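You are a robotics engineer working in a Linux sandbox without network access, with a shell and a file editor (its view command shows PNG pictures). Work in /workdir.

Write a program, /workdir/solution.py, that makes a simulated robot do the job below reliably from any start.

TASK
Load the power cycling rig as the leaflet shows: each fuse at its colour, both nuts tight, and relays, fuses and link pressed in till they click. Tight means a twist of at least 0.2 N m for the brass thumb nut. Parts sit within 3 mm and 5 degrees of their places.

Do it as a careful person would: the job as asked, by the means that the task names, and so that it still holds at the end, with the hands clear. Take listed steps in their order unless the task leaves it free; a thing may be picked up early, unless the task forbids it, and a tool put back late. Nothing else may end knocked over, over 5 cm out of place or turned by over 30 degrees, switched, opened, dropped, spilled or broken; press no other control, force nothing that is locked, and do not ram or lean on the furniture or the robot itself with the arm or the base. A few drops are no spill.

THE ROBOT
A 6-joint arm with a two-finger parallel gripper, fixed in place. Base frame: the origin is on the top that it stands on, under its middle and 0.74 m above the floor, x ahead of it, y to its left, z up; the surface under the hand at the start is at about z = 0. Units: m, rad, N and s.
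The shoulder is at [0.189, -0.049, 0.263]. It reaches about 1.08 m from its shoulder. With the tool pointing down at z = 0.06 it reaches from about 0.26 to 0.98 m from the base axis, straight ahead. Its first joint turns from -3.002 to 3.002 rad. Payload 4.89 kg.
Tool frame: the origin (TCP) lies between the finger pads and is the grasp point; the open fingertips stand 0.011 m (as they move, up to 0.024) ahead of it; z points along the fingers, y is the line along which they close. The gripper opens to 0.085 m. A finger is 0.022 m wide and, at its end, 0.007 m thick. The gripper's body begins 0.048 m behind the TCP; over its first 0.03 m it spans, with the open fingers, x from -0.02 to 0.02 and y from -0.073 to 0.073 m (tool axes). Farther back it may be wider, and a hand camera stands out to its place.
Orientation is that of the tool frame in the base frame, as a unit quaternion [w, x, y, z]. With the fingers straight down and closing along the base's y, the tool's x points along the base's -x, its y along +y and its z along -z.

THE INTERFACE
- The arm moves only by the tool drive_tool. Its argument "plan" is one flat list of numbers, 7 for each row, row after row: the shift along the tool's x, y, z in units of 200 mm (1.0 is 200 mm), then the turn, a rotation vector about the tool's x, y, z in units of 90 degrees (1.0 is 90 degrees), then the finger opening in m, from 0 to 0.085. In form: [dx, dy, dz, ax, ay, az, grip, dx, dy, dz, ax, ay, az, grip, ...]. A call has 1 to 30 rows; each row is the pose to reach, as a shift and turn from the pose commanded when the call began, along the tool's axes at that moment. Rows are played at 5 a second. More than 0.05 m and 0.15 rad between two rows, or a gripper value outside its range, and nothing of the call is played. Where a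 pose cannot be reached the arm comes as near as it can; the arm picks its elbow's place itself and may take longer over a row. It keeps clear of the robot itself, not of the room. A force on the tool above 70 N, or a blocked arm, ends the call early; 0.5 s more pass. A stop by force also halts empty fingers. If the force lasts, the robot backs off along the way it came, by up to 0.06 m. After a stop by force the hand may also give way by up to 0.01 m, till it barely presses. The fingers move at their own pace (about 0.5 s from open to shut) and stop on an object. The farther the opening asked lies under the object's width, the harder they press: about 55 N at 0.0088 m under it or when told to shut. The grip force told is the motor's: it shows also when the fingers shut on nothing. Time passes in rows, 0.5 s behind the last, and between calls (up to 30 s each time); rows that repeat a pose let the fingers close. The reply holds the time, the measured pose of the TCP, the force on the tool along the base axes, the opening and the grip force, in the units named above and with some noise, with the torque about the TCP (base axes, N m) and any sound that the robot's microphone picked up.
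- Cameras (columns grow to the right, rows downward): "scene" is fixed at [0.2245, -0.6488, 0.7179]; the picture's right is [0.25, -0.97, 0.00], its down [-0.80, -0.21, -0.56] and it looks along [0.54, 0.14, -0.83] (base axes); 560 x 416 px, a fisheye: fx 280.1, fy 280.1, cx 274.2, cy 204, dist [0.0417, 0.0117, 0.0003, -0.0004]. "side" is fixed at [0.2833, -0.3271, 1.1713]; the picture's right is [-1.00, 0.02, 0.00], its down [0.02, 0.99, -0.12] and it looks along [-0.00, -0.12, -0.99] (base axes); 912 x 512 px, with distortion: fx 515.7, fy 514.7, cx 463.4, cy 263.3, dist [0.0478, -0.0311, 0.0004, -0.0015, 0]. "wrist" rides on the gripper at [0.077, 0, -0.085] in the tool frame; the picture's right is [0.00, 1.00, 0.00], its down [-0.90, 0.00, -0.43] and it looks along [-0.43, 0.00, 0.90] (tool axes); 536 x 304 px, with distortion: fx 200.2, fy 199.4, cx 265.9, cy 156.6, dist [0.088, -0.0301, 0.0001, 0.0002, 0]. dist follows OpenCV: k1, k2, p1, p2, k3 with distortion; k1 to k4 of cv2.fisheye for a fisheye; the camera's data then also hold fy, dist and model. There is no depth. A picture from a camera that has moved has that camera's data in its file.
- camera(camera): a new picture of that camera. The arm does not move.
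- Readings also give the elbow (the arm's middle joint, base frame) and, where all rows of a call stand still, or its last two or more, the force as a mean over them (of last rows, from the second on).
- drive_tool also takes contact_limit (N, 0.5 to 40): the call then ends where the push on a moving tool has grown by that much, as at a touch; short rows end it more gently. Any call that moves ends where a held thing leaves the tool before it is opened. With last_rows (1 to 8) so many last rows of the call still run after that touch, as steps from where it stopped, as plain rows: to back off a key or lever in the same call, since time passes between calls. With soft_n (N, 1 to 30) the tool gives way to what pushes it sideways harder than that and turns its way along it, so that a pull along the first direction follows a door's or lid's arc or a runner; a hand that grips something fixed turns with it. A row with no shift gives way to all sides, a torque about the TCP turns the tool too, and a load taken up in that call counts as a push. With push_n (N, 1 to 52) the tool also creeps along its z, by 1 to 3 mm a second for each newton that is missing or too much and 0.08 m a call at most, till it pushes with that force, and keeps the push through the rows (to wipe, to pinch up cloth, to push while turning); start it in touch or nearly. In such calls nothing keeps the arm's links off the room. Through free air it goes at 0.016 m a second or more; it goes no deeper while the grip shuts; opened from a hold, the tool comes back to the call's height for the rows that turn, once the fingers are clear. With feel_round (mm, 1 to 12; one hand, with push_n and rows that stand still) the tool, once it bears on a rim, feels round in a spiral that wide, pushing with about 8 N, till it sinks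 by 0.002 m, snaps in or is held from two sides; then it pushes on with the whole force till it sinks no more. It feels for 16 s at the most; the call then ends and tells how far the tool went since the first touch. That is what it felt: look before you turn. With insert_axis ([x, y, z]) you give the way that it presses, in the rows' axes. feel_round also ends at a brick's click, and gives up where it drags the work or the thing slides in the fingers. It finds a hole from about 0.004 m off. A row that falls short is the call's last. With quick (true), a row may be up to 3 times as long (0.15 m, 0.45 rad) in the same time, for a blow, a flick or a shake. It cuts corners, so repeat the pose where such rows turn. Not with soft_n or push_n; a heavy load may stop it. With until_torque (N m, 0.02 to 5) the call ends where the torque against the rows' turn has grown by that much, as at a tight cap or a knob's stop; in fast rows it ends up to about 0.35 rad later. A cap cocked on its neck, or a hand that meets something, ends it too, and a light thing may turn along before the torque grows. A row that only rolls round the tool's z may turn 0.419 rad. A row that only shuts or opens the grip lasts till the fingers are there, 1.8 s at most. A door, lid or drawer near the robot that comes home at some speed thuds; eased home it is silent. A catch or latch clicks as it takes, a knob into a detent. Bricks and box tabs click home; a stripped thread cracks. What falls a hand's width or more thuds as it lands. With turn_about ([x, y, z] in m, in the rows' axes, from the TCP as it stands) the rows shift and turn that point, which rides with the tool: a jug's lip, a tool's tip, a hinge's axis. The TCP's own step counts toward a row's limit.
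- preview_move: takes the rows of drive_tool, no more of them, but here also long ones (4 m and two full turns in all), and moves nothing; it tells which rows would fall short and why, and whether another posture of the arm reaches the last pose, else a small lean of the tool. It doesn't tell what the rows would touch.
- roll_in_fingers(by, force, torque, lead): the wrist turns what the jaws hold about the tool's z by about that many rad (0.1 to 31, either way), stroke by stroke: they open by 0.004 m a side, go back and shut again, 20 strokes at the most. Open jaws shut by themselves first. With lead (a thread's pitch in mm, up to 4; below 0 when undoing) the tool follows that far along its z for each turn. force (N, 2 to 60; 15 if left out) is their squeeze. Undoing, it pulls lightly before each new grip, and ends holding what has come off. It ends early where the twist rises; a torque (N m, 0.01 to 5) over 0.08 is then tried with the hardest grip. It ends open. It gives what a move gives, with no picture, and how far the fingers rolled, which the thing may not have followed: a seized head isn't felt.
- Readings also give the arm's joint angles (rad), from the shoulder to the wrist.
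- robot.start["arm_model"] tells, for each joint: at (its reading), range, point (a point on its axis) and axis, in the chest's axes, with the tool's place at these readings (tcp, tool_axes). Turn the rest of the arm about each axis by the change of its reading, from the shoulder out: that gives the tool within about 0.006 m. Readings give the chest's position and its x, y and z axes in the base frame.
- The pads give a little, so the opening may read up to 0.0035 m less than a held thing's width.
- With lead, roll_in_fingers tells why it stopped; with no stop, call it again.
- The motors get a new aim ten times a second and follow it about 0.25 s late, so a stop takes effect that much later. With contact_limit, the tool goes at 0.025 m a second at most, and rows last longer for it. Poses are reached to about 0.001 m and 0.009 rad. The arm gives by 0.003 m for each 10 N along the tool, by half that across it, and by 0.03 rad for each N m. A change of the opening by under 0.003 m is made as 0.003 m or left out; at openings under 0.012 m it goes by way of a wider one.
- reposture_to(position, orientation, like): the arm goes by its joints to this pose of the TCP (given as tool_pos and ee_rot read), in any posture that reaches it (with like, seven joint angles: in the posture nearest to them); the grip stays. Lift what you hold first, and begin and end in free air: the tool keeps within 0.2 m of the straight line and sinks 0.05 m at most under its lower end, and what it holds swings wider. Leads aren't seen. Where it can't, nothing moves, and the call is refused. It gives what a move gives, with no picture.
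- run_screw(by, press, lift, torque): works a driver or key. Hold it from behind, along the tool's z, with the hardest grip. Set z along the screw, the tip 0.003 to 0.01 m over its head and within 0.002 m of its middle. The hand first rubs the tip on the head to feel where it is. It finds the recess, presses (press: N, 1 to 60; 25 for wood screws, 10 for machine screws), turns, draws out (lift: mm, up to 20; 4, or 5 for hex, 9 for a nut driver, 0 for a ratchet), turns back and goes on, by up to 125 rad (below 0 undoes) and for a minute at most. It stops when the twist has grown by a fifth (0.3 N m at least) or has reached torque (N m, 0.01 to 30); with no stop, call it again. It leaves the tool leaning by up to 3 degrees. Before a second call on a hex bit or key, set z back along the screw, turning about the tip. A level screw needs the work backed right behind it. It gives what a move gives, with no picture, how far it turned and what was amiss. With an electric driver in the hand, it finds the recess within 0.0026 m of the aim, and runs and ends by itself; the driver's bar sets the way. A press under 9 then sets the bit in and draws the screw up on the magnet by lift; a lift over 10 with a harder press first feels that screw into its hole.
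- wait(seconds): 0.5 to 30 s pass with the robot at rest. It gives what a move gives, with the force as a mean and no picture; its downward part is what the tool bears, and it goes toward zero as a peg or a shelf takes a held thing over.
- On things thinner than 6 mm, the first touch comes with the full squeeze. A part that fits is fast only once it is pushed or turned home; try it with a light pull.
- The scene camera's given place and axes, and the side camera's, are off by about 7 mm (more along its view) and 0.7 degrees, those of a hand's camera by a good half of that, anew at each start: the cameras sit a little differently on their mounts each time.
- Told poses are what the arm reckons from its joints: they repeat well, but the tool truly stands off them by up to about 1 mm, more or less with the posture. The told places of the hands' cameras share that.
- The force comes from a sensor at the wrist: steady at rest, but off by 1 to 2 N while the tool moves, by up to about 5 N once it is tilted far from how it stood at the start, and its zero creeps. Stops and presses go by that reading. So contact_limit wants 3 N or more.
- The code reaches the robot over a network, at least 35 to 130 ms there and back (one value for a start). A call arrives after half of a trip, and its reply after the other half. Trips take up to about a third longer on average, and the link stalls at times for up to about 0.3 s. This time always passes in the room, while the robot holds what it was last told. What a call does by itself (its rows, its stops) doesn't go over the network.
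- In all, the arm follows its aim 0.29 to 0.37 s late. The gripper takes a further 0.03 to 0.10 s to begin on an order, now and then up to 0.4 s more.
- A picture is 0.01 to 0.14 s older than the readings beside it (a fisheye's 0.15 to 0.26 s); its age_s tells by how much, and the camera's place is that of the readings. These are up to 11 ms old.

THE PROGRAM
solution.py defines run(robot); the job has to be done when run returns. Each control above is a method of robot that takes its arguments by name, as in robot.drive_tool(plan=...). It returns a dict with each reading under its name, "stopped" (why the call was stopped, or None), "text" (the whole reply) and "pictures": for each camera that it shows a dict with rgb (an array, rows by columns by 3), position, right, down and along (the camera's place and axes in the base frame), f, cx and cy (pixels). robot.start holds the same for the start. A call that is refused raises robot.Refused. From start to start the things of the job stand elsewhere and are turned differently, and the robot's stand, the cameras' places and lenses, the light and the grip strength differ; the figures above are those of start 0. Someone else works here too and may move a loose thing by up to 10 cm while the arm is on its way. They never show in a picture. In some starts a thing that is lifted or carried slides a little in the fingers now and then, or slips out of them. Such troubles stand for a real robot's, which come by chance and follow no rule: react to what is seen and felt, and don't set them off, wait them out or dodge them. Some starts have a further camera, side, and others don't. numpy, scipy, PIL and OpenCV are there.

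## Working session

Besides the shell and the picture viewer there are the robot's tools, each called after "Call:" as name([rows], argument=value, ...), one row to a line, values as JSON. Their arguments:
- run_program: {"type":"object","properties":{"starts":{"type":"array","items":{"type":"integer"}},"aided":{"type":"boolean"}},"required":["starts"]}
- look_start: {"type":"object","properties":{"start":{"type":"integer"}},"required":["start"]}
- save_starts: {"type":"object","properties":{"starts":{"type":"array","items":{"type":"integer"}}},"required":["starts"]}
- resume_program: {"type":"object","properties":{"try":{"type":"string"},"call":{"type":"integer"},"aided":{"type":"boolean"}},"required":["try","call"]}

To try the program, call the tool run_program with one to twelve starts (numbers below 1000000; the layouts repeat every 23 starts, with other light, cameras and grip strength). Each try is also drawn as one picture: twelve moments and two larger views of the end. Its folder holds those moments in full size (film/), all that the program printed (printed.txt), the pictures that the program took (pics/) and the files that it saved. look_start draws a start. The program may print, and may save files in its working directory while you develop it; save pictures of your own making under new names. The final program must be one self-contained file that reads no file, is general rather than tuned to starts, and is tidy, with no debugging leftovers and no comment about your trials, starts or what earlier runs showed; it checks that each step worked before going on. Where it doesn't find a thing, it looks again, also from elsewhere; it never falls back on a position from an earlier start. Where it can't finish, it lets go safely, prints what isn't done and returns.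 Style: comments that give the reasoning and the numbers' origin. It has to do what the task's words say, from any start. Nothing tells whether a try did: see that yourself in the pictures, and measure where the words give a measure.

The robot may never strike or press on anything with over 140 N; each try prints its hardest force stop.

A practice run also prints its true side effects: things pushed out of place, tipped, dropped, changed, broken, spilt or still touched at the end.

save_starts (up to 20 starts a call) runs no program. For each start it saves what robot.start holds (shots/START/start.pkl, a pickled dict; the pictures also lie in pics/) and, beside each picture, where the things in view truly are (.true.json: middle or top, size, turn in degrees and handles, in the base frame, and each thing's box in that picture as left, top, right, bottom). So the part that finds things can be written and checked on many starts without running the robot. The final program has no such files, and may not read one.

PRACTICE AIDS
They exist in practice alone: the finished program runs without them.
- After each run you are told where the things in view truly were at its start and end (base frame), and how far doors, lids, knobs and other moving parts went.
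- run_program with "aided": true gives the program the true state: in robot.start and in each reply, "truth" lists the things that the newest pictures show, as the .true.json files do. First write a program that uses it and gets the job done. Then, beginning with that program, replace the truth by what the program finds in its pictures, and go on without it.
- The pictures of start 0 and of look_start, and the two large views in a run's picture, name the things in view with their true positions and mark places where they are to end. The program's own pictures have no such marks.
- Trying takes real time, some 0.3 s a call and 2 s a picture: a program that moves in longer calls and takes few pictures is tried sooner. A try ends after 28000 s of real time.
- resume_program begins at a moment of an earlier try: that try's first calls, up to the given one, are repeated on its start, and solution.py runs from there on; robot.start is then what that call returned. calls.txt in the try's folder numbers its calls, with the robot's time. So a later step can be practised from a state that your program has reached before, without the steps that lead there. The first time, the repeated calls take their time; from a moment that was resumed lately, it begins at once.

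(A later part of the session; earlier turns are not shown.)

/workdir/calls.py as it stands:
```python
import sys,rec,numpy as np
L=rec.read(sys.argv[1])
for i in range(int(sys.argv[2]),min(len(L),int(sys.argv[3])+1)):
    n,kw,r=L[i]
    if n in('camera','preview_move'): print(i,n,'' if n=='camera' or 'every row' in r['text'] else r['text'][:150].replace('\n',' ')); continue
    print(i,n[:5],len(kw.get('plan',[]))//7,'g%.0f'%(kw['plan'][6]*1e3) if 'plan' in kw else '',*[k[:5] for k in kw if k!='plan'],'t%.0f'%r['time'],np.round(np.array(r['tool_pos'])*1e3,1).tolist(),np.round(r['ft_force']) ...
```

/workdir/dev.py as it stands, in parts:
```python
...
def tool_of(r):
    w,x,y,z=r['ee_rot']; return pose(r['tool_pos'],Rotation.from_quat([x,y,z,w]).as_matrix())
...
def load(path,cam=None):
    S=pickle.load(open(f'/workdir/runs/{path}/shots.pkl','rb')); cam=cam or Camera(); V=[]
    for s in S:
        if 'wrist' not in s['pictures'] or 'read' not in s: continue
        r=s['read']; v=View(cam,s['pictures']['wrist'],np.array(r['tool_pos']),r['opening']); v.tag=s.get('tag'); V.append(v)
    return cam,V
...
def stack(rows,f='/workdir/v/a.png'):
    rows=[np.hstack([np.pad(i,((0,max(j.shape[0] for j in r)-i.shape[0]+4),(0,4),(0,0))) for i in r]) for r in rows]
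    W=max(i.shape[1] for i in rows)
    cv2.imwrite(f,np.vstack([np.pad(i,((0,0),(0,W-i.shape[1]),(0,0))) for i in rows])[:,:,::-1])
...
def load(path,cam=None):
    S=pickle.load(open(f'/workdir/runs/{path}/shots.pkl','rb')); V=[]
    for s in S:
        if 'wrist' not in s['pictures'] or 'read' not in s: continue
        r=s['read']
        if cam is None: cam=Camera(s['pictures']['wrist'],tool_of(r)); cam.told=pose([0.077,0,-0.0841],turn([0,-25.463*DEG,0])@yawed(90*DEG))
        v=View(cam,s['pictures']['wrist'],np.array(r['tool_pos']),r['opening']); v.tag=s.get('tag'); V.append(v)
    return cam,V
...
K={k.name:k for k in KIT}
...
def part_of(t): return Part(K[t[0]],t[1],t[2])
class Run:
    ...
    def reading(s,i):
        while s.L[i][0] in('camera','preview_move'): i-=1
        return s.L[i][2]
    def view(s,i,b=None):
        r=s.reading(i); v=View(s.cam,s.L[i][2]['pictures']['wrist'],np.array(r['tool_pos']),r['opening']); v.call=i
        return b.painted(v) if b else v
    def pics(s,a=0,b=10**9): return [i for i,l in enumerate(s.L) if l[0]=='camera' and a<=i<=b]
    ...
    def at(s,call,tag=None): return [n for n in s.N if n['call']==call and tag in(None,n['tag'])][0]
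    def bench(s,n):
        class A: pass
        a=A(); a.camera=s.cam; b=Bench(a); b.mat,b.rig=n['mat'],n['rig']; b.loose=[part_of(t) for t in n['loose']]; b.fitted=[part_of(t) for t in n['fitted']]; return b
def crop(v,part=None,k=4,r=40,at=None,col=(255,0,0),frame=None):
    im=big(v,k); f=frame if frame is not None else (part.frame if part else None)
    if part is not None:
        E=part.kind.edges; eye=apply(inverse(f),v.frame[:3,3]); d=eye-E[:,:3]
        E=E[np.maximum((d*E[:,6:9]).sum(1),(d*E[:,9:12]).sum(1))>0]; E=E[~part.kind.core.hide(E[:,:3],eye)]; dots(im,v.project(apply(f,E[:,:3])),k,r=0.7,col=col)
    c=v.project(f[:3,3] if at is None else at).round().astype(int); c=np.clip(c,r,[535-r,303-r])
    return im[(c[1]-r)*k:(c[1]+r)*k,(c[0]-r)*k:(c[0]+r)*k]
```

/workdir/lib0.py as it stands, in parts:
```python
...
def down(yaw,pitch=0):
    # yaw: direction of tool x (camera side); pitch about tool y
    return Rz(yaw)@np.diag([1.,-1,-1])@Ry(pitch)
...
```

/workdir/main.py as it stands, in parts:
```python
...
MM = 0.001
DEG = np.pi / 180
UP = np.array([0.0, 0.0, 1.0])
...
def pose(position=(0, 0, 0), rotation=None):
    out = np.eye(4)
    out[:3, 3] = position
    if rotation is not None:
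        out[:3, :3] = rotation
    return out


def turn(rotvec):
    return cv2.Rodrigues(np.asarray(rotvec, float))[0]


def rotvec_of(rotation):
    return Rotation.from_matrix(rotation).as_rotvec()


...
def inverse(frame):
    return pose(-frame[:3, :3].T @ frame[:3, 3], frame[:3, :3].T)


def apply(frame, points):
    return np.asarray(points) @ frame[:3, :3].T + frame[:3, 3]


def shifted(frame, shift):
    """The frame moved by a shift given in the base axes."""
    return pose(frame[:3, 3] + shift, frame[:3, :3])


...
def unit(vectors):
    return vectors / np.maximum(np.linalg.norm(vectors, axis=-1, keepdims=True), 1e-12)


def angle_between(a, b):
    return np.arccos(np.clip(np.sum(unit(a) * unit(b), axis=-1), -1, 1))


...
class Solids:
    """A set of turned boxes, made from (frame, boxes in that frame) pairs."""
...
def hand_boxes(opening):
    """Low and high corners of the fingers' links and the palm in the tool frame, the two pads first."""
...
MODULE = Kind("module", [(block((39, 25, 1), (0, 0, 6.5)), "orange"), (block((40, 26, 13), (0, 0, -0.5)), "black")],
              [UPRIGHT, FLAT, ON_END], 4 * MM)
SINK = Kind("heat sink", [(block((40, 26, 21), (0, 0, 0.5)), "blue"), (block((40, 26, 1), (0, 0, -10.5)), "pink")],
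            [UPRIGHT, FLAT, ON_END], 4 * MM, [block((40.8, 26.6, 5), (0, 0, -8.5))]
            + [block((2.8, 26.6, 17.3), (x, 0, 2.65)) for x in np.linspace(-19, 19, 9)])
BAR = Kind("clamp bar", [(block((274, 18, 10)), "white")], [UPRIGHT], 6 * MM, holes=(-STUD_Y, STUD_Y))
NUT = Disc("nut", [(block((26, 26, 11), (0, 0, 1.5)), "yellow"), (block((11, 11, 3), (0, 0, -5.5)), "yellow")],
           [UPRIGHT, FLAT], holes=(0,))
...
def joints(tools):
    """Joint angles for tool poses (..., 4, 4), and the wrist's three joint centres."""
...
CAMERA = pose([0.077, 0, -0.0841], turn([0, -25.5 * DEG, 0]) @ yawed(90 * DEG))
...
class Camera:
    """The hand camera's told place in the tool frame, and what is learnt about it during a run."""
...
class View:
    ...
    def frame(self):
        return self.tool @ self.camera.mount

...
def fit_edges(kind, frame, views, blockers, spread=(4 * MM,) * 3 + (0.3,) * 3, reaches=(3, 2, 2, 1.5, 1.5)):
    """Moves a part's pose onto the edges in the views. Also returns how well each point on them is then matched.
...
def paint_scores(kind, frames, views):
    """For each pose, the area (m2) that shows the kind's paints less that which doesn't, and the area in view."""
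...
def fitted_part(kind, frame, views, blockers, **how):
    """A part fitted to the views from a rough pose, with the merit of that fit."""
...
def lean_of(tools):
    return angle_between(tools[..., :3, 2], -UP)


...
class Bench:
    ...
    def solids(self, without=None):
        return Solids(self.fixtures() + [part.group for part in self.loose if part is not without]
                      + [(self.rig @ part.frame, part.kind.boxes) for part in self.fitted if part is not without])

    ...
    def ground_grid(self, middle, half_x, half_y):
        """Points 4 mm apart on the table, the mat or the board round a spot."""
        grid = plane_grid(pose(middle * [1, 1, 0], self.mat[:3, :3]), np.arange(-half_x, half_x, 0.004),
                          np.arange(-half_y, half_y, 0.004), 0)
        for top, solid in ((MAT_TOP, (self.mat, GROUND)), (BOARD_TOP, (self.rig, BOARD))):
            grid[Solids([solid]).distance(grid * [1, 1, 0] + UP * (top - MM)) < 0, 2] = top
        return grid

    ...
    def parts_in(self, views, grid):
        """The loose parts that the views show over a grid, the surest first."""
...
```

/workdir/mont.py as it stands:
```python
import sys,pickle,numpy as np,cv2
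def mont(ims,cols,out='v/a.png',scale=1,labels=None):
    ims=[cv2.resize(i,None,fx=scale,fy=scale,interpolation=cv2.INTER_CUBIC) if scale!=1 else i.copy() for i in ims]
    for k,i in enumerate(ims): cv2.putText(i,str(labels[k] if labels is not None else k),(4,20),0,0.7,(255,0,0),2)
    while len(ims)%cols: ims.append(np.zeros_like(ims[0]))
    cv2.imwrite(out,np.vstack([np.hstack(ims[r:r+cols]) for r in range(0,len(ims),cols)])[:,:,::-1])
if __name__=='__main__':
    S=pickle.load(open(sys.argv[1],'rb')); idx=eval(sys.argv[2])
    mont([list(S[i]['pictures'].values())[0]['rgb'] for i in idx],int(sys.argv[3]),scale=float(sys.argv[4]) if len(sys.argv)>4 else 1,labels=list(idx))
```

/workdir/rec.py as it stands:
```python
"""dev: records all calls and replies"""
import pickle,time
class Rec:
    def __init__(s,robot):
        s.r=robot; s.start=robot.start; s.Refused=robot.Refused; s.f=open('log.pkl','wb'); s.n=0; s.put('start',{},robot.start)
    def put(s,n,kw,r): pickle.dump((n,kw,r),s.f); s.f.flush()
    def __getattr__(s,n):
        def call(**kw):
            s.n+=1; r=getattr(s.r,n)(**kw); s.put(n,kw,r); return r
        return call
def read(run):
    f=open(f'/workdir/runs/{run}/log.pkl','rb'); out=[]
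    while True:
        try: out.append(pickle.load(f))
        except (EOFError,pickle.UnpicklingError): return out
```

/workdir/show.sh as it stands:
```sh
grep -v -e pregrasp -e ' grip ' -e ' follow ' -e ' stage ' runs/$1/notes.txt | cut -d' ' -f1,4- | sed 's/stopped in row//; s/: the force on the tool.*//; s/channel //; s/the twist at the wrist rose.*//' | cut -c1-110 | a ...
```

View /workdir/v/a.png

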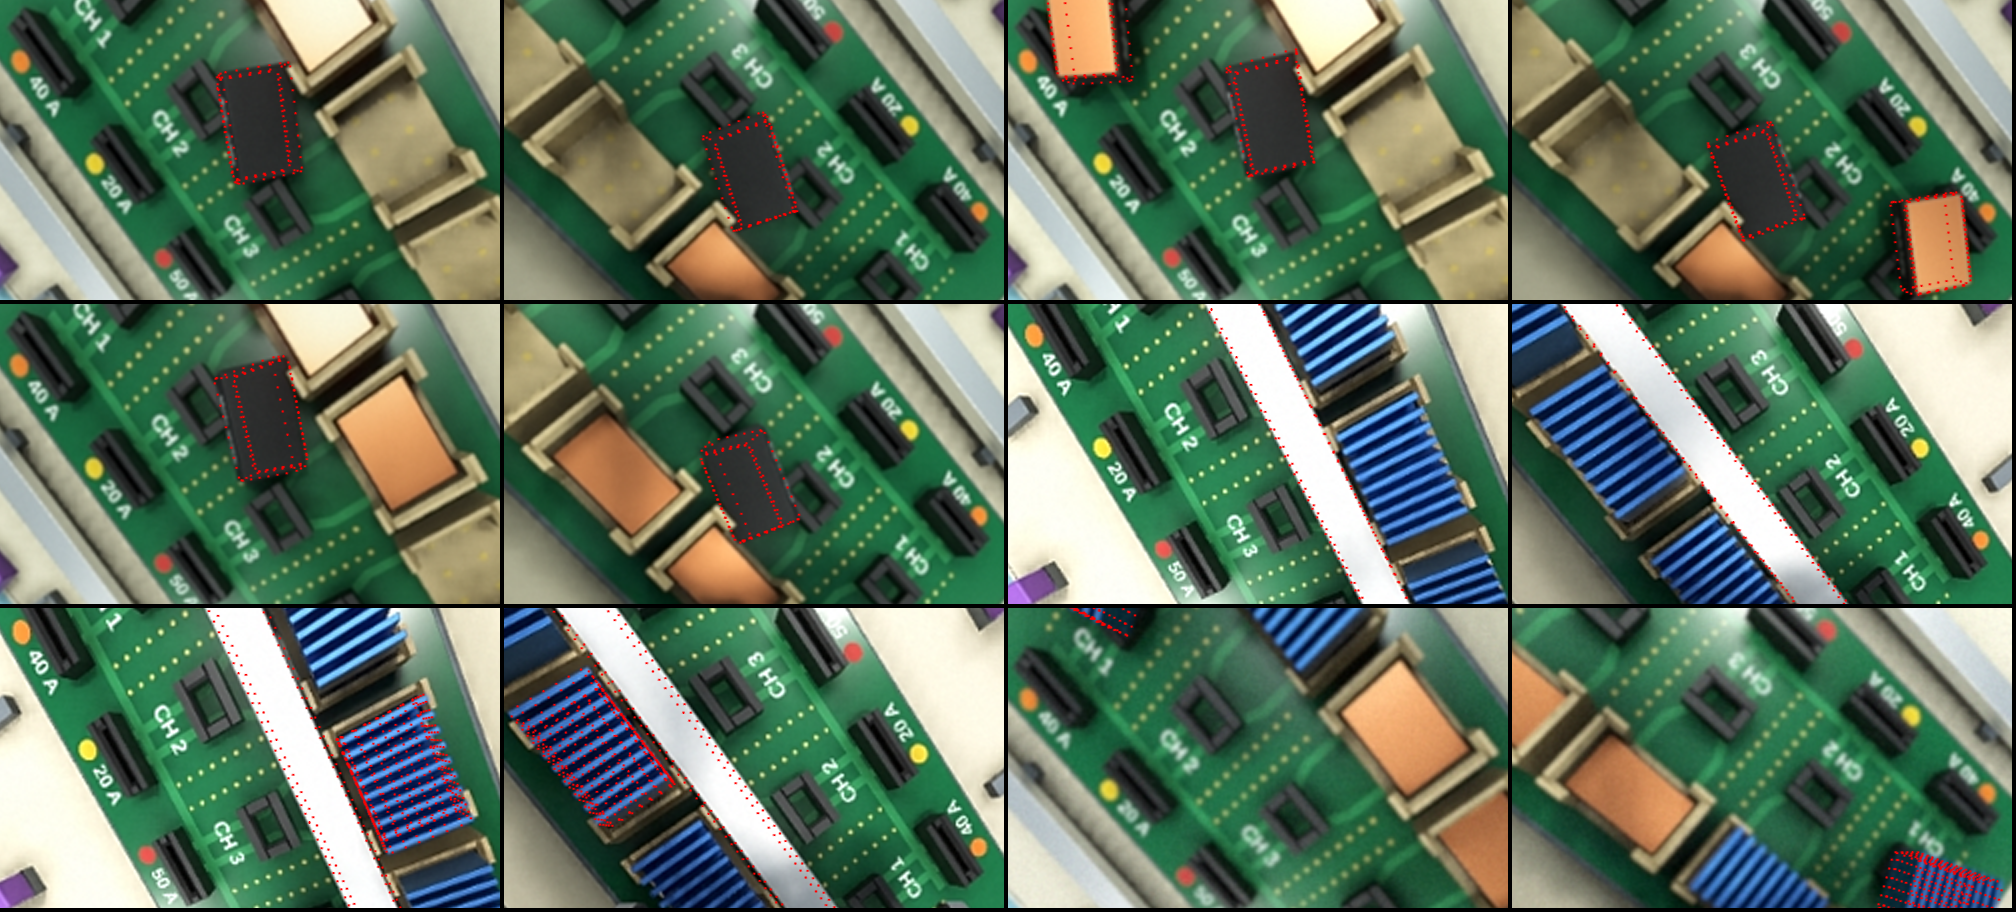

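View /workdir/v/b.png

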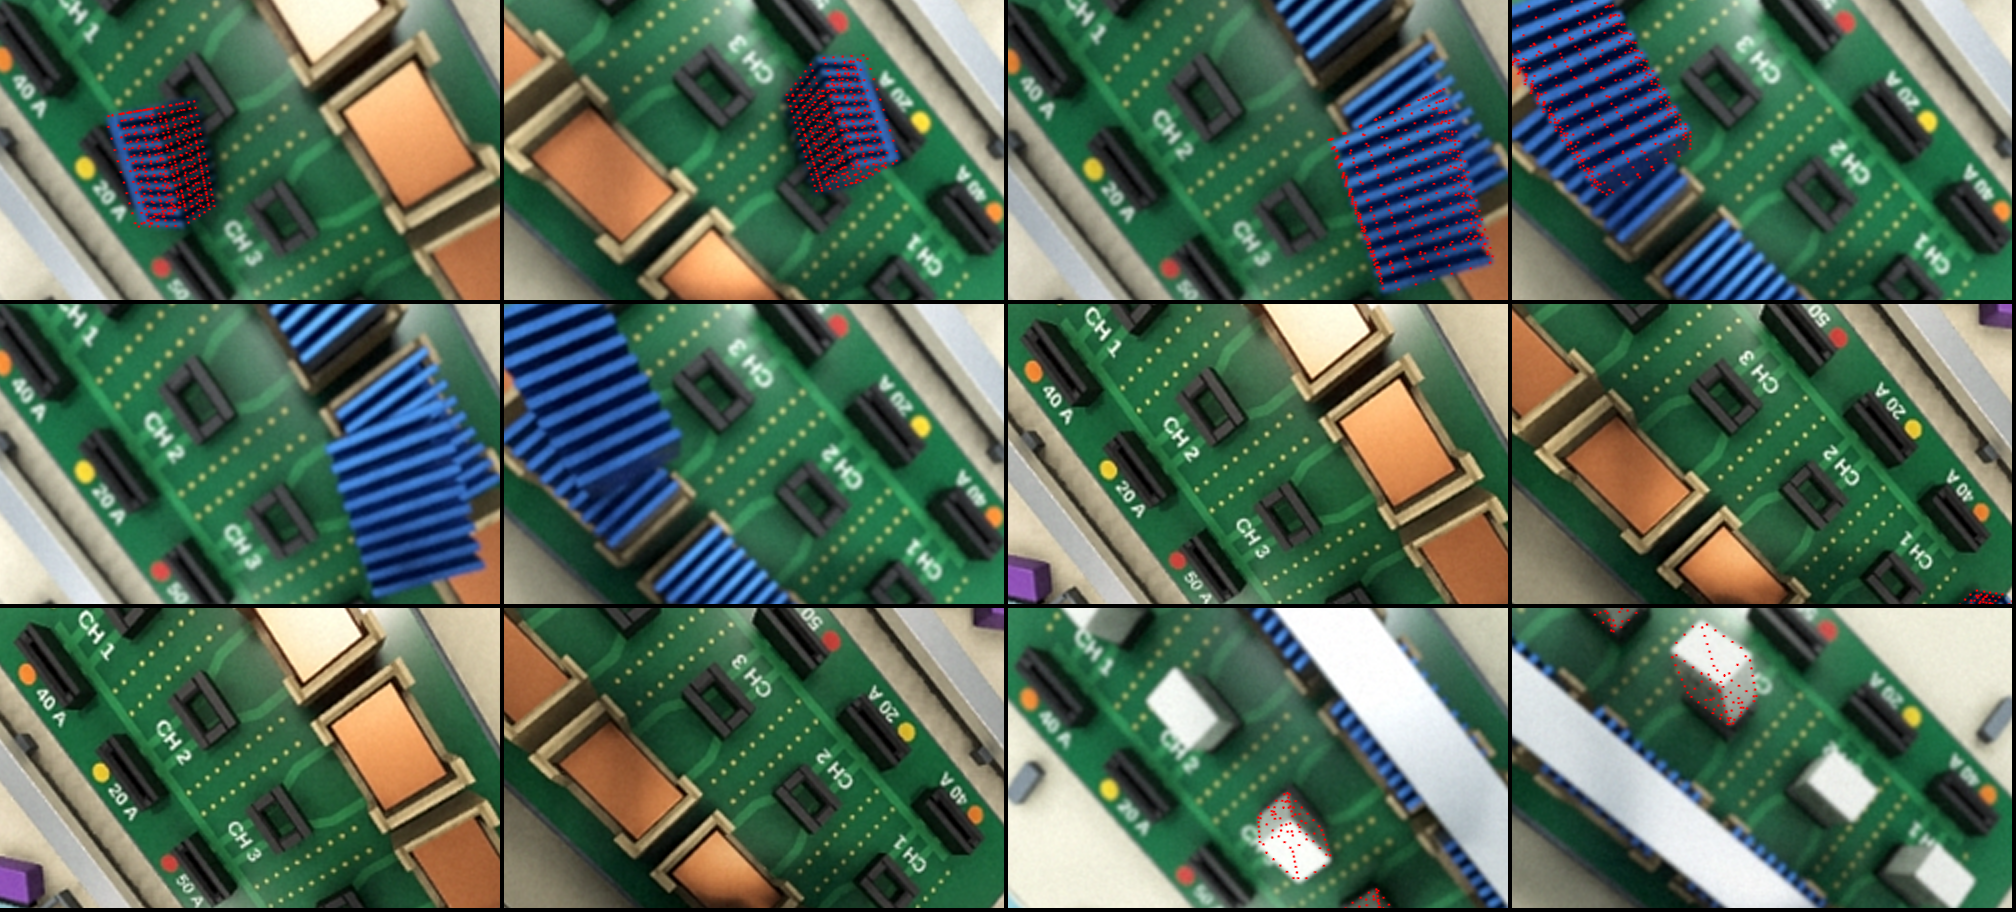

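```bash
cd /workdir; export OMP_NUM_THREADS=1 OPENBLAS_NUM_THREADS=1; cat > t48.py <<'E'
from dev import *
for r,c in (('022_start54',449),('022_start52',1079),('022_start52',1166)):
    R=Run(r); print('==',r,c)
    for i in range(c-2,c+1):
        n,kw,rep=R.L[i]
        if n=='camera': print(i,n); continue
        t=[l for l in rep['text'].split('\n') if 'reach' in l or 'short' in l]
        print(i,n,len(kw['plan'])//7,{k:v for k,v in kw.items() if k!='plan'},rep.get('tool_pos'),rep.get('joint angles'),str(t)[:330])
    T=tool_of(R.reading(c)); print(joints(T)[0].round(2),lean_of(T)/DEG)
R=Run('022_start54'); n=R.at(674,'survey'); B=R.bench(n)
print([(p.kind.name,(apply(inverse(B.rig),p.frame[:3,3])/MM).round().tolist(),round(float(p.merit),2)) for p in B.loose if p.kind is MODULE])
E
python3 t48.py; python3 calls.py 022_start54 675 684 | cut -c1-100; bash show.sh 022_start50 470 720 | cut -c1-200 | grep -v inspect
```

```text
== 022_start54 449
447 camera
448 preview_move 4 {} None None ['every row is in reach']
449 drive_tool 4 {'quick': True} [0.2574, -0.0788, 0.1693] [-1.213, -0.6, 0.0, 2.667, 1.82, 1.475, 0.346] ["out of reach, approached as far as the arm can: row 2 (row 2: the arm would meet the robot's body; short by 0.066 m and 0.0 rad)"]
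[-1.21 -0.6   2.67  1.82  1.47  0.35] 15.117781551442272
== 022_start52 1079
1077 camera
1078 drive_tool 2 {} [0.3247, -0.3936, 0.0796] [-1.094, 0.75, 0.0, 2.506, 3.981, 1.904, -2.798] []
1079 drive_tool 2 {'contact_limit': 5} [0.3247, -0.3936, 0.0669] [-1.101, 0.806, 0.0, 2.499, 4.04, 1.89, -2.806] ["out of reach, approached as far as the arm can: row 2 (row 2: the arm would meet the robot's body; short by 0.005 m and 0.0 rad)"]
[-1.1   0.81  2.5   4.04  1.89 -2.81] 45.183639020918555
== 022_start52 1166
1164 camera
1165 drive_tool 2 {} [0.3244, -0.3927, 0.0767] [-1.087, 0.794, 0.0, 2.505, 4.054, 1.92, -2.794] []
1166 drive_tool 2 {'contact_limit': 5} [0.3255, -0.3932, 0.0684] [-1.084, 0.826, 0.0, 2.494, 4.074, 1.922, -2.793] ["out of reach, approached as far as the arm can: row 2 (row 2: the arm would meet the robot's body; short by 0.014 m and 0.0 rad)"]
[-1.08  0.83  2.49  4.08  1.92 -2.79] 46.92932383566639
[('module', [-11.0, -8.0, 43.0], 0.91)]
675 preview_move 
676 drive 10 g85 quick t982 [220.8, -464.8, 117.3] [0, 0, 1] w85.2 0  
677 camera 
678 preview_move 
679 drive 6 g85 quick t984 [169.3, -474.0, 119.4] [1, 0, 1] w85.2 0  
680 camera 
681 preview_move 
682 drive 9 g85 quick t987 [195.2, -435.4, 122.3] [0, 0, 0] w85.2 0  
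683 drive 7 g85 quick t989 [209.0, -414.8, 123.8] [0, 0, 0] w85.2 0  
684 camera 

470 close relay 0.993 [13.7 371.6 15.6] 90.2 | 479 move 1's relay 18.6 30.2 60 | 483 hover 0.612 [-0.3 -0.0 -0.2] [0.0 -0.7 -0.0] | 491 pressed -0.111 snap
502 TROUBLE the relay isn't where it was 
558 survey 8 12
577 close relay 0.841 [68.6 305.7 15.8] 90.6 | 586 move 2's relay 15.6 50.6 40 | 589 hover 0.747 [-0.1 0.0 -0.1] [0.0 0.5 -0.0] | 597 pressed 0.52 snap
608 close relay 0.791 [66.2 239.5 16.0] 90.4 | 616 move None 20.3 9.61 10
630 close relay 0.912 [158.9 119.6 15.8] 90.6 | 638 move 3's relay 18.5 25.6 65 | 641 hover 0.54 [-0.3 0.0 -0.2] [-0.0 0.4 0.0] | 648 pressed -0.115 snap
659 TROUBLE the relay isn't where it was 
707 survey 6 14
```

```bash
cd /workdir; export OMP_NUM_THREADS=1 OPENBLAS_NUM_THREADS=1; cat > t49.py <<'E'
# failed close looks
from dev import *
import main; main.note=lambda *a,**k:None
rows=[]
for a in sys.argv[1:]:
    r,c=a.split(':'); c=int(c); R=Run(r); n=R.at(c,'TROUBLE'); prev=[m for m in R.N if m['call']<c-5][-1]; B=R.bench(prev); B.colours=('orange','yellow','red','green')
    V=[R.view(i,B) for i in R.pics(prev['call']+1,c)][-3:]
    gone=[p for p in B.loose if not any(np.allclose(p.frame,t[1]) for t in n['loose'])]
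    for p in gone:
        f=fitted_part(p.kind,p.frame,V,B.solids(without=p)); print(a,p.kind.name,'%.2f'%p.merit,(apply(inverse(B.rig),p.frame[:3,3])/MM).round(),round(angle_between(p.frame[:3,2],UP)/DEG),'refit %.2f'%f.merit,paint_scores(f.kind,f.frame[None],V)[:,0]*1e6)
        if p.kind.name in n['args'][0]:
            print([(q.kind.name,'%.2f'%q.merit,(apply(inverse(B.rig),q.frame[:3,3])/MM).round().tolist()) for q in B.parts_in(V,B.ground_grid(p.frame[:3,3],0.05,0.05))])
            rows.append([crop(v,None,3,42,frame=p.frame) for v in V]+[crop(v,f,3,42) for v in V])
stack(rows)
E
python3 t49.py 022_start50:502 022_start50:659
```

```text
022_start50:502 relay 0.71 [122.  -6.  37.] 90 refit -0.28 [-426.1004  659.386 ]
[('link', '1.22', [173.0, 0.0, 24.0])]
022_start50:502 link 1.21 [172.   1.  24.] 2 refit 1.19 [714.8018 802.2337]
022_start50:659 red fuse 1.20 [155. 350.  26.] 1 refit 1.05 [161.0523 266.4911]
022_start50:659 relay 0.85 [ 31. 194.  16.] 89 refit 0.77 [ 83.8378 836.073 ]
[('relay', '1.08', [7.0, 28.0, 50.0])]
022_start50:659 yellow fuse 1.07 [121. 199.  13.] 90 refit 1.15 [370.2043 492.1659]
```

View /workdir/v/a.png

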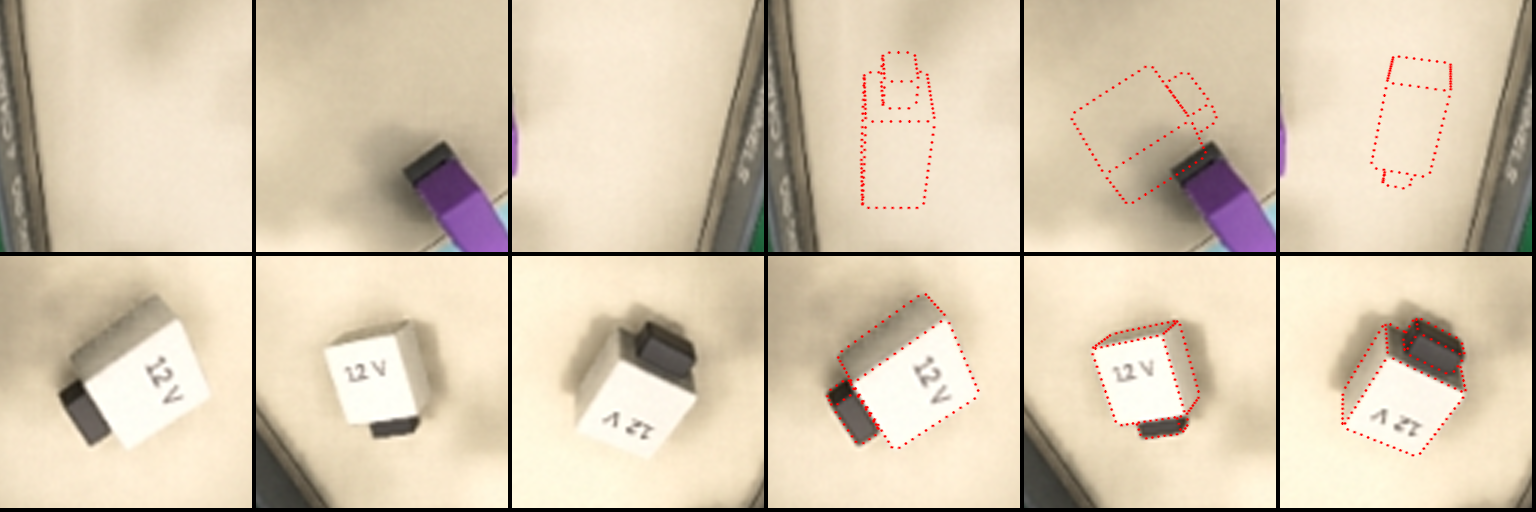

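```bash
cd /workdir; f(){ awk -v a=$2 -v b=$3 '$1>=a && $1<=b' runs/$1/notes.txt | grep -v -e follow -e pregrasp| cut -d' ' -f1,4- | sed 's/  \[.*//; s/\] snap \[.*/] snap/' | tr -d '[]' | cut -c1-90 | awk '{if($2=="stage"){printf " ~%s,%s,%s/%.0f,%.0f,%.0f%s",$3,$4,$5,$6,$7,$8,$9} else printf "\n%s",$0}'; }; f 022_start49 608 670; f 022_start52 860 892; f 022_start52 995 1023;  f 021_start45 945 971; echo; grep -h -B30 pressed runs/02[12]*/notes.txt | awk '$4=="move"{m=$0} $4=="pressed" && $6!="snap" && $5<2.5 && (m~/relay|fuse|link/){print m, $0}'
```

```text
608 grip 0.009 0.0088 -1.2 0.4 -0.3
609 move channel 2's yellow fuse 25 4.61 5
612 hover 0.616 0.1 0.1 0.1 -0.0 0.0 0.0 ~-0.2,-0.4,3.2/0,-2,-2 ~-0.2,-0.4,3.2/1,-3,-5 ~-0.2,-0.4,3.2/1,-3,-5 ~-0.2,-0.4,3.2/1,-3,-4 ~-0.2,-0.4,3.2/1,-3,-4 ~-0.2,-0.4,3.2/1,-2,-4 ~-0.2,-0.4,3.2/1,-2,-4 ~-0.2,-0.3,3.2/1,-2,-4 ~-0.2,-0.3,3.2/1,-2,-4 ~-0.3,-0.3,3.2/1,-2,-4 ~-0.3,-0.3,3.2/1,-2,-4 ~-0.3,-0.3,3.3/1,-2,-4 ~-0.3,-0.3,3.3/1,-2,-4 ~-0.3,-0.3,3.3/1,-2,-4 ~-0.3,-0.3,3.3/1,-2,-4 ~-0.3,-0.3,3.3/1,-2,-4 ~-0.3,-0.3,3.3/1,-2,-4 ~-0.3,-0.3,3.3/1,-2,-4 ~-0.3,-0.2,3.3/1,-2,-4 ~-0.3,-0.2,3.3/1,-2,-4
635 pressed 3.32 
637 hover 0.616 -0.0 -0.0 -0.0 -0.0 -0.5 -0.0 ~-0.7,-0.6,3.5/-4,-4,-2 ~-0.8,-0.6,3.5/-2,-3,-2 ~-0.8,-0.6,3.5/-2,-3,-2 ~-0.9,-0.6,3.5/-2,-4,-4 ~-0.8,-0.6,3.5/-2,-4,-4 ~-0.8,-0.5,3.5/-2,-4,-4 ~-0.8,-0.5,3.5/-2,-4,-4 ~-0.8,-0.5,3.5/-2,-4,-4 ~-0.8,-0.5,3.5/-1,-4,-4 ~-0.8,-0.5,3.5/-1,-4,-4 ~-0.8,-0.5,3.5/-1,-4,-4 ~-0.8,-0.5,3.5/-1,-3,-4 ~-0.8,-0.4,3.6/-1,-3,-4 ~-0.8,-0.4,3.6/-1,-3,-4 ~-0.8,-0.4,3.6/-1,-3,-4 ~-0.8,-0.4,3.6/-1,-3,-4 ~-0.8,-0.4,3.6/-1,-3,-4 ~-0.8,-0.4,3.6/-1,-3,-4 ~-0.8,-0.4,3.6/-1,-3,-4 ~-0.8,-0.3,3.6/-1,-3,-4
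660 pressed 3.63 
662 hover 0.635 0.0 -0.0 0.0 0.0 -0.5 -0.0 ~0.3,0.5,8.2/4,3,3 ~1.0,0.4,6.1/3,3,4 ~1.2,0.8,4.9/-0,4,7 ~1.2,0.7,3.7/-0,-1,9 ~1.2,1.3,0.6/-0,-4,8snap
670 pressed 0.617 snap ~-0.0,0.1,4.4/1,-2,0 ~-0.0,0.1,4.4/1,-2,0 ~-0.0,0.1,4.4/1,-2,0 ~-0.0,0.1,4.4/1,-2,0 ~-0.0,0.1,4.5/1,-2,0 ~0.1,-0.1,4.5/0,2,3 ~0.1,-0.3,4.5/1,-1,4 ~0.3,-0.4,4.5/-2,1,7 ~0.1,-0.9,4.5/-0,-2,8 ~0.2,-0.6,4.2/-1,-2,8 ~0.1,-0.5,4.2/-1,-1,10 ~-0.1,-0.4,4.1/-1,-1,10 ~0.1,-0.4,4.1/-2,-4,9 ~0.1,-0.5,4.1/-2,-4,10 ~-0.2,0.3,3.5/-2,-5,9 ~-0.0,0.8,3.3/1,-4,9 ~-0.0,0.8,3.3/1,-5,9 ~0.1,1.0,3.4/3,-10,6 ~-0.0,1.0,3.4/4,-11,0 ~-0.1,1.1,3.4/3,-8,-1
881 pressed 3.44 
883 hover 0.682 -0.0 0.0 -0.0 -0.0 -0.7 0.0 ~-0.1,-0.6,8.3/-3,1,2 ~-0.4,-0.4,7.4/-2,-0,4 ~-0.2,-0.5,5.3/-2,-0,6 ~-0.5,-0.7,4.6/2,-1,10 ~-0.8,-0.5,3.7/4,-2,13 ~-0.5,-0.7,0.5/6,-6,10snap
892 pressed 0.459 snap ~-0.1,0.3,3.7/1,-0,-7 ~0.2,0.3,4.6/1,-0,-5 ~0.2,0.3,4.6/1,-0,-4 ~0.2,0.3,4.6/1,-0,-4 ~0.2,0.3,4.6/1,-0,-4 ~0.2,0.3,4.7/1,-0,-4 ~0.2,0.3,4.7/1,-0,-4 ~0.2,0.3,4.7/0,-1,-5 ~0.2,0.3,4.7/0,-1,-5 ~0.2,0.3,4.7/0,-0,-5 ~0.2,0.3,4.7/0,-0,-5 ~0.2,0.3,4.7/0,-0,-5 ~0.2,0.3,4.7/0,-0,-5 ~0.2,0.3,4.7/0,-0,-5 ~0.2,0.3,4.8/0,-0,-4 ~0.2,0.3,4.8/0,-0,-4 ~0.2,0.3,4.8/0,-0,-4 ~0.2,0.3,4.8/0,-0,-4 ~0.2,0.3,4.8/0,-1,-4
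1014 pressed 4.77 
1016 hover 0.662 -0.1 0.1 -0.1 0.0 -0.3 -0.0 ~-0.1,-0.5,7.6/-2,-4,4 ~-0.4,-0.8,5.7/-2,-0,4 ~-0.5,-0.8,4.3/-1,1,8 ~-0.9,-0.8,0.9/-0,1,8snap
1023 pressed 0.92 snap ~-0.2,0.3,5.5/-1,-2,-4 ~-0.3,0.6,8.3/-2,-0,-2 ~1.0,0.4,11.5/-0,0,-1 ~0.6,0.4,15.6/0,0,-1 ~0.7,0.5,19.7/-0,0,-1 ~0.7,0.7,24.6/0,0,-0 ~0.7,0.6,30.0/-0,0,-1 ~0.8,0.7,35.8/-0,0,-1 ~1.6,0.5,41.6/-0,0,-1 ~1.6,0.3,47.5/-0,0,-0 ~1.7,0.6,54.1/-0,0,-1 ~1.6,0.7,61.1/0,0,-1 ~1.4,0.6,68.4/0,-0,-1 ~2.2,0.6,76.2/0,-0,-1 ~1.9,0.6,84.8/-0,-0,-1 ~2.0,0.9,93.4/0,0,-1 ~3.0,0.6,102.1/-0,0,-1
962 pressed 102.1 
964 hover 0.743 0.0 -0.0 0.0 0.0 0.5 0.0 ~-0.6,-0.3,4.1/-5,0,3 ~-0.7,-0.4,4.2/-4,-1,4 ~-0.9,-0.2,4.1/-3,1,8 ~-1.0,-0.4,0.3/-1,-0,8snap
971 pressed 0.268 snap
1028 t1675 r4560 move channel 3's relay 11.3 40.4 50 1046 t1698 r4644 pressed -3.19 
1292 t1988 r5309 move channel 4's green fuse 24.7 4.78 5 1318 t2019 r5416 pressed 2.14 
```

```bash
cd /workdir; export OMP_NUM_THREADS=1 OPENBLAS_NUM_THREADS=1; cat > t50.py <<'E'
# cache first-try hover cases
from dev import *
C=[]
for r in ['021_start%d'%s for s in (44,45,46,47,48)]+['022_start%d'%s for s in (49,50,52,53,54,55,56,57,58)]:
    R=Run(r); first=False; h=None
    for n in R.N:
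        if n['tag']=='move': first=True
        if n['tag']=='hover': h=n
        if n['tag']=='stage': st=n
        if n['tag']=='pressed' and first:
            first=False; cam=Camera(R.L[0][2]['pictures']['wrist'],tool_of(R.L[0][2])); cam.mount_error=h['mount']; R.cam=cam
            v=R.view(h['keep'][3][1]); v.rgb=v.rgb.astype(np.uint8); ok=bool(n['args'][1]) or (abs(n['args'][0])<3.95 and part_of(h['keep'][0]).kind in(MODULE,SINK,BAR,NUT))
            C.append((r[-2:]+':%d'%h['call'],h['keep'][0],v,tool_of(R.reading(st['call'])),h['rig']@h['keep'][2],ok))
pickle.dump(C,open('/tmp/held.pkl','wb')); print(len(C))
E
python3 t50.py; cat > t51.py <<'E'
from dev import *
C=pickle.load(open('/tmp/held.pkl','rb'))
def fits_of(part,view):
    hand = Solids([(view.tool, hand_boxes(view.opening))]); closing = np.abs(part.frame[1, :3])
    middle = part.frame[:3, 3]; sight = unit((middle - CAMERA[:3, 3]) * [1, 0, 1]); across = np.cross([0, 1, 0], sight); out=[]
    for far, (angle,sp) in itertools.product((0, -1.5, 1.5, -3, 3, -4.5, 4.5), ((0,0.3),(0,2), (-6,2), (6,2))):
        spread = np.r_[np.where(closing > 0.9, 0.4 * MM, 1.0 * MM), np.where(closing > 0.9, sp * DEG, 0.5 * DEG)]
        slid = pose(middle + across * far * MM, turn([0, angle * DEG, 0]) @ part.frame[:3, :3])
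        frame, matched = fit_edges(part.kind, view.tool @ slid, [view], hand, spread); f=inverse(view.tool)@frame
        out.append(((matched.sum() + 5) / (len(matched) + 10),(f[:3,3]-middle)@across/MM,rotvec_of(f[:3,:3]@part.frame[:3,:3].T)[1]/DEG,far,angle,sp,f))
    return out
F=[fits_of(part_of(c[1]),c[2]) for c in C]; pickle.dump(F,open('/tmp/heldfits.pkl','wb'))
for c,fs in zip(C,F):
    b=max(fs,key=lambda f:f[0]); z=fs[0]; l=max([f for f in fs if f[5]<1],key=lambda f:f[0])
    if abs(b[2])>2.5 and b[0]>z[0]+0.06 or abs(b[1])>1.2 and b[0]>z[0]+0.03:
        e=((c[3]@c[1][1])-c[4])[:3,3]/MM
        print(c[0],c[1][0][:6],'zero %.2f %.1f | locked %.2f %.1f | best %.2f %.1f %.1f'%(z[0],z[1],l[0],l[1],*b[:3]),e.round(1) if c[5] else 'failed')
E
python3 t51.py
```

```text
189
44:305 module zero 0.43 0.5 | locked 0.43 0.5 | best 0.59 0.3 5.1 [ 0.2 -0.6  0.7]
45:203 module zero 0.55 1.0 | locked 0.66 1.3 | best 0.67 1.3 -0.2 [ 0.2 -0.4  2.7]
45:254 module zero 0.37 0.5 | locked 0.55 1.2 | best 0.60 1.6 1.4 [ 0.2 -0.5  4. ]
45:497 clamp  zero 0.64 -0.5 | locked 0.69 -4.5 | best 0.72 -1.5 3.0 [0.3 1.  0.3]
45:653 relay zero 0.61 -0.2 | locked 0.61 -0.2 | best 0.71 1.1 4.8 [ 0.1 -0.1  0.6]
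45:738 relay zero 0.53 -0.2 | locked 0.53 -0.2 | best 0.67 0.8 4.7 [-0.7  0.3  0.5]
45:870 relay zero 0.50 0.2 | locked 0.50 0.2 | best 0.66 0.9 5.1 [-0.4  0.7  0.1]
46:96 relay zero 0.55 -0.6 | locked 0.55 -0.6 | best 0.61 -1.2 -5.4 [-0.6 -0.2  0. ]
46:275 green  zero 0.49 0.2 | locked 0.66 2.6 | best 0.66 2.6 0.1 [-0.3  0.   1. ]
46:305 yellow zero 0.61 -0.3 | locked 0.61 -0.3 | best 0.70 1.5 8.0 [-0.3  0.1  0.1]
47:71 relay zero 0.58 -0.4 | locked 0.58 -0.4 | best 0.65 0.6 5.0 [-0.  -0.1  0.3]
48:148 relay zero 0.45 -0.1 | locked 0.45 -0.1 | best 0.67 0.5 4.8 [-0.7 -0.2 -0.4]
48:566 link zero 0.36 0.4 | locked 0.66 1.8 | best 0.72 3.2 5.8 [ 0.   3.3 -0.5]
49:70 module zero 0.52 0.5 | locked 0.52 0.5 | best 0.68 0.6 -4.0 [-0.  -0.7  1.1]
49:194 heat s zero 0.71 -0.0 | locked 0.71 -0.0 | best 0.75 1.7 -2.0 [-0.2  0.6  0.1]
49:226 heat s zero 0.72 0.0 | locked 0.77 1.9 | best 0.79 1.8 -0.7 [ 0.1 -0.4  0.6]
49:254 heat s zero 0.66 -0.1 | locked 0.73 -1.9 | best 0.75 1.6 -1.0 [-0.4 -0.   0.2]
49:282 heat s zero 0.68 0.0 | locked 0.68 -1.9 | best 0.72 1.8 -1.2 [ 0.3 -0.4  0.3]
49:321 clamp  zero 0.59 -0.6 | locked 0.64 -1.8 | best 0.69 -1.4 3.0 [ 0.  -0.   0.8]
49:478 relay zero 0.48 0.4 | locked 0.50 0.5 | best 0.68 1.5 6.2 [0.5 0.3 1. ]
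49:542 relay zero 0.56 -0.1 | locked 0.56 -0.1 | best 0.73 2.2 7.6 [0.6 0.7 0.3]
49:573 relay zero 0.62 -0.0 | locked 0.62 -0.0 | best 0.67 1.6 6.6 [0.2 0.5 0.3]
49:839 link zero 0.43 0.1 | locked 0.49 -1.2 | best 0.60 -0.3 6.0 [-0.3 -0.1 -0.6]
50:156 module zero 0.66 -0.1 | locked 0.66 -0.1 | best 0.74 -0.2 3.4 [-0.3 -0.   0.3]
50:202 heat s zero 0.75 -0.1 | locked 0.75 -0.1 | best 0.78 1.6 -1.4 [ 0.1 -0.7 -0.3]
50:230 heat s zero 0.69 0.1 | locked 0.73 1.9 | best 0.79 1.8 -1.3 [ 0.2 -0.6 -0.1]
50:325 clamp  zero 0.61 -0.9 | locked 0.67 -2.0 | best 0.67 -2.0 0.1 [ 0.2  0.4 -0. ]
50:483 relay zero 0.60 -0.4 | locked 0.60 -0.4 | best 0.68 1.0 6.2 [ 0.1  0.3 -0.2]
50:589 relay zero 0.74 -0.3 | locked 0.74 -0.3 | best 0.80 1.3 6.2 [-0.3  0.6  0.3]
50:641 relay zero 0.50 -0.3 | locked 0.56 -0.9 | best 0.65 1.1 6.5 [-0.4  0.1 -0.1]
50:760 relay zero 0.45 -0.3 | locked 0.52 -1.3 | best 0.68 -1.1 -5.9 [-0.3  0.  -0.1]
52:71 module zero 0.56 0.3 | locked 0.56 0.3 | best 0.77 1.4 4.0 [ 0.1 -0.   3.8]
52:720 relay zero 0.63 -0.3 | locked 0.63 -0.3 | best 0.69 1.2 6.5 [-0.4  0.2 -0.1]
53:99 module zero 0.34 -0.3 | locked 0.50 -1.1 | best 0.58 -1.2 -6.5 [-0.1  0.3 -0.8]
53:194 heat s zero 0.56 -0.2 | locked 0.61 1.6 | best 0.68 1.5 -1.4 [-0.  -0.5 -0.1]
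53:254 heat s zero 0.56 -0.6 | locked 0.67 -2.7 | best 0.70 1.0 -2.6 [-0.  -0.3 -0.7]
53:285 heat s zero 0.67 0.0 | locked 0.67 0.0 | best 0.70 1.8 -2.6 [-0.2 -0.5 -0.4]
53:324 clamp  zero 0.44 -0.5 | locked 0.50 -4.7 | best 0.56 -2.9 3.8 failed
53:462 clamp  zero 0.53 -0.5 | locked 0.59 -1.6 | best 0.67 -3.0 1.5 [ 0.  0. -0.]
53:539 nut zero 0.45 0.1 | locked 0.45 0.1 | best 0.52 -0.3 5.8 [-0.5 -0.4 -0.6]
53:665 relay zero 0.55 -0.2 | locked 0.56 -0.6 | best 0.73 1.4 6.4 [-0.2  0.4  0.5]
53:717 relay zero 0.39 0.4 | locked 0.49 1.0 | best 0.62 2.1 7.6 [-0.2  0.5 -0.8]
53:771 relay zero 0.41 0.0 | locked 0.51 -1.0 | best 0.58 0.9 6.0 [-0.8  0.3  0.1]
55:128 module zero 0.56 -0.2 | locked 0.56 -0.2 | best 0.69 -0.3 3.5 [-0.  -0.1  0.3]
56:207 module zero 0.45 -0.3 | locked 0.45 -0.3 | best 0.57 -0.3 -6.4 [-0.3 -0.2  0.7]
56:536 heat s zero 0.60 -0.0 | locked 0.66 4.0 | best 0.68 3.9 -1.0 [-0.1 -2.2 -0.1]
56:569 heat s zero 0.58 0.2 | locked 0.65 -1.7 | best 0.68 2.0 -1.7 [ 0.1 -0.7  0. ]
56:675 heat s zero 0.30 0.6 | locked 0.61 1.1 | best 0.65 -4.2 -4.7 [-0.  -0.9 -2.7]
56:703 heat s zero 0.60 0.1 | locked 0.65 2.1 | best 0.72 1.9 -2.0 [-0.5 -0.3  0.4]
56:740 clamp  zero 0.46 -0.9 | locked 0.56 -3.0 | best 0.59 -3.1 1.1 [-0.2  0.4  0.6]
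56:797 nut zero 0.39 0.0 | locked 0.51 -1.3 | best 0.52 -1.3 0.4 [ 0.2  0.5 -0.5]
56:948 relay zero 0.48 0.2 | locked 0.48 0.2 | best 0.65 1.3 7.0 failed
56:1031 relay zero 0.41 0.1 | locked 0.44 -1.1 | best 0.67 1.5 6.1 failed
56:1092 relay zero 0.43 0.0 | locked 0.43 0.0 | best 0.64 1.0 7.3 failed
56:1222 relay zero 0.35 0.3 | locked 0.46 1.0 | best 0.53 0.8 5.4 [ 0.  -0.4 -0. ]
56:1254 relay zero 0.40 0.3 | locked 0.44 -4.1 | best 0.71 1.5 7.5 [-0.5 -0.2  1.1]
56:1350 yellow zero 0.44 -0.8 | locked 0.51 -3.5 | best 0.68 -1.4 -1.5 [-0.9  0.5  0.7]
56:1458 orange zero 0.42 -0.2 | locked 0.42 -0.2 | best 0.52 0.6 5.6 [-0.6 -0.3 -0.2]
56:1510 red fu zero 0.41 -0.8 | locked 0.48 -1.4 | best 0.53 -0.1 4.9 [-0.9 -0.1 -0.2]
57:192 heat s zero 0.54 -0.0 | locked 0.69 1.8 | best 0.74 1.7 -1.0 [-0.  -0.2  0. ]
57:328 heat s zero 0.61 -0.3 | locked 0.75 1.6 | best 0.75 1.6 -0.0 [ 0.4 -0.3 -0.2]
57:357 heat s zero 0.56 -0.3 | locked 0.70 1.5 | best 0.73 1.3 -1.1 [ 0.2 -0.5 -0. ]
57:1093 heat s zero 0.31 -0.1 | locked 0.49 -3.4 | best 0.71 -0.3 -5.6 [ 0.1 -0.3 -2.2]
```

```bash
cd /workdir; export OMP_NUM_THREADS=1 OPENBLAS_NUM_THREADS=1; cat > t52.py <<'E'
from dev import *
C=pickle.load(open('/tmp/held.pkl','rb')); F=pickle.load(open('/tmp/heldfits.pkl','rb'))
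def final(c,f):
    part=part_of(c[1]); middle,down=part.frame[:3,3],-c[2].tool[2,:3]; sight=unit((middle-CAMERA[:3,3])*[1,0,1]); across=np.cross([0,1,0],sight)
    moved=(f[:3,3]-middle)@across; slide=np.clip(moved/(down@across),0,2.5*abs(moved)) if abs(moved)>MM else 0
    return shifted(f,sight*((middle+slide*down-f[:3,3])@sight))
def err(c,f):
    k=K[c[1][0]]; g=c[4]; w=c[3]@f; tip=np.array([0,0,-k.size[2]/2]); tip=tip*np.sign(w[2,2])
    return (apply(w,tip)-(g[:3,3]-UP*k.size[2]/2))/MM
def score(name,pick):
    E=np.array([err(c,pick(c,fs)) for c,fs in zip(C,F) if c[5]]); l=np.hypot(E[:,0],E[:,1]); names=[c[0] for c in C if c[5]]
    print(name,'lat rms %.2f z rms %.2f'%(np.sqrt((l**2).mean()),np.sqrt((E[:,2]**2).mean())),[(names[i],round(float(l[i]),1)) for i in np.argsort(-l)[:7]])
score('prior',lambda c,fs:c[1][1])
score('old',lambda c,fs:final(c,max([f for f in fs if f[5]>1],key=lambda f:f[0]-.025*np.hypot(f[3],f[4]))[6]))
for a,b in ((.03,.03),(.05,.045),(.07,.045),(.1,.06),(.015,.015)):
    score((a,b),lambda c,fs:final(c,max(fs,key=lambda f:f[0]-a*abs(f[1])-b*abs(f[2]))[6]))
    score('  locked',lambda c,fs:final(c,max([f for f in fs if f[5]<1],key=lambda f:f[0]-a*abs(f[1])-b*abs(f[2]))[6]))
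E
python3 t52.py
```

```text
prior lat rms 11.83 z rms 1.17 [('50:979', 154.5), ('48:566', 3.4), ('47:422', 2.8), ('56:1254', 2.5), ('56:536', 2.4), ('53:222', 2.1), ('46:437', 1.6)]
old lat rms 11.83 z rms 1.33 [('50:979', 154.5), ('56:536', 2.2), ('53:222', 1.8), ('48:566', 1.7), ('53:462', 1.7), ('46:437', 1.7), ('47:422', 1.6)]
(0.03, 0.03) lat rms 11.83 z rms 1.27 [('50:979', 154.5), ('56:536', 2.4), ('50:760', 2.2), ('56:569', 2.0), ('56:740', 1.9), ('47:422', 1.8), ('53:222', 1.7)]
  locked lat rms 11.84 z rms 1.39 [('50:979', 154.5), ('56:536', 2.4), ('56:1254', 2.3), ('53:254', 2.2), ('56:569', 2.0), ('56:740', 1.9), ('47:422', 1.8)]
(0.05, 0.045) lat rms 11.83 z rms 1.27 [('50:979', 154.5), ('56:536', 2.4), ('56:1254', 2.3), ('53:254', 2.2), ('47:422', 1.8), ('53:222', 1.7), ('48:566', 1.6)]
  locked lat rms 11.83 z rms 1.35 [('50:979', 154.5), ('56:536', 2.4), ('56:1254', 2.3), ('53:254', 2.2), ('47:422', 1.8), ('53:222', 1.7), ('48:566', 1.6)]
(0.07, 0.045) lat rms 11.83 z rms 1.26 [('50:979', 154.5), ('56:536', 2.4), ('56:1254', 2.3), ('47:422', 1.8), ('53:222', 1.7), ('48:566', 1.6), ('46:437', 1.6)]
  locked lat rms 11.83 z rms 1.34 [('50:979', 154.5), ('56:536', 2.4), ('56:1254', 2.3), ('47:422', 1.8), ('53:222', 1.7), ('48:566', 1.6), ('50:887', 1.6)]
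(0.1, 0.06) lat rms 11.83 z rms 1.22 [('50:979', 154.5), ('56:536', 2.4), ('56:1254', 2.3), ('47:422', 1.8), ('53:222', 1.7), ('48:566', 1.6), ('46:437', 1.6)]
  locked lat rms 11.83 z rms 1.24 [('50:979', 154.5), ('56:536', 2.4), ('56:1254', 2.3), ('47:422', 1.8), ('53:222', 1.7), ('48:566', 1.6), ('46:437', 1.6)]
(0.015, 0.015) lat rms 11.84 z rms 1.45 [('50:979', 154.5), ('49:542', 3.7), ('53:665', 3.5), ('56:536', 2.7), ('53:462', 2.4), ('45:738', 2.3), ('49:478', 2.2)]
  locked lat rms 11.84 z rms 1.54 [('50:979', 154.5), ('56:536', 2.5), ('56:1254', 2.3), ('53:254', 2.2), ('56:569', 2.0), ('56:740', 1.9), ('47:422', 1.8)]
```

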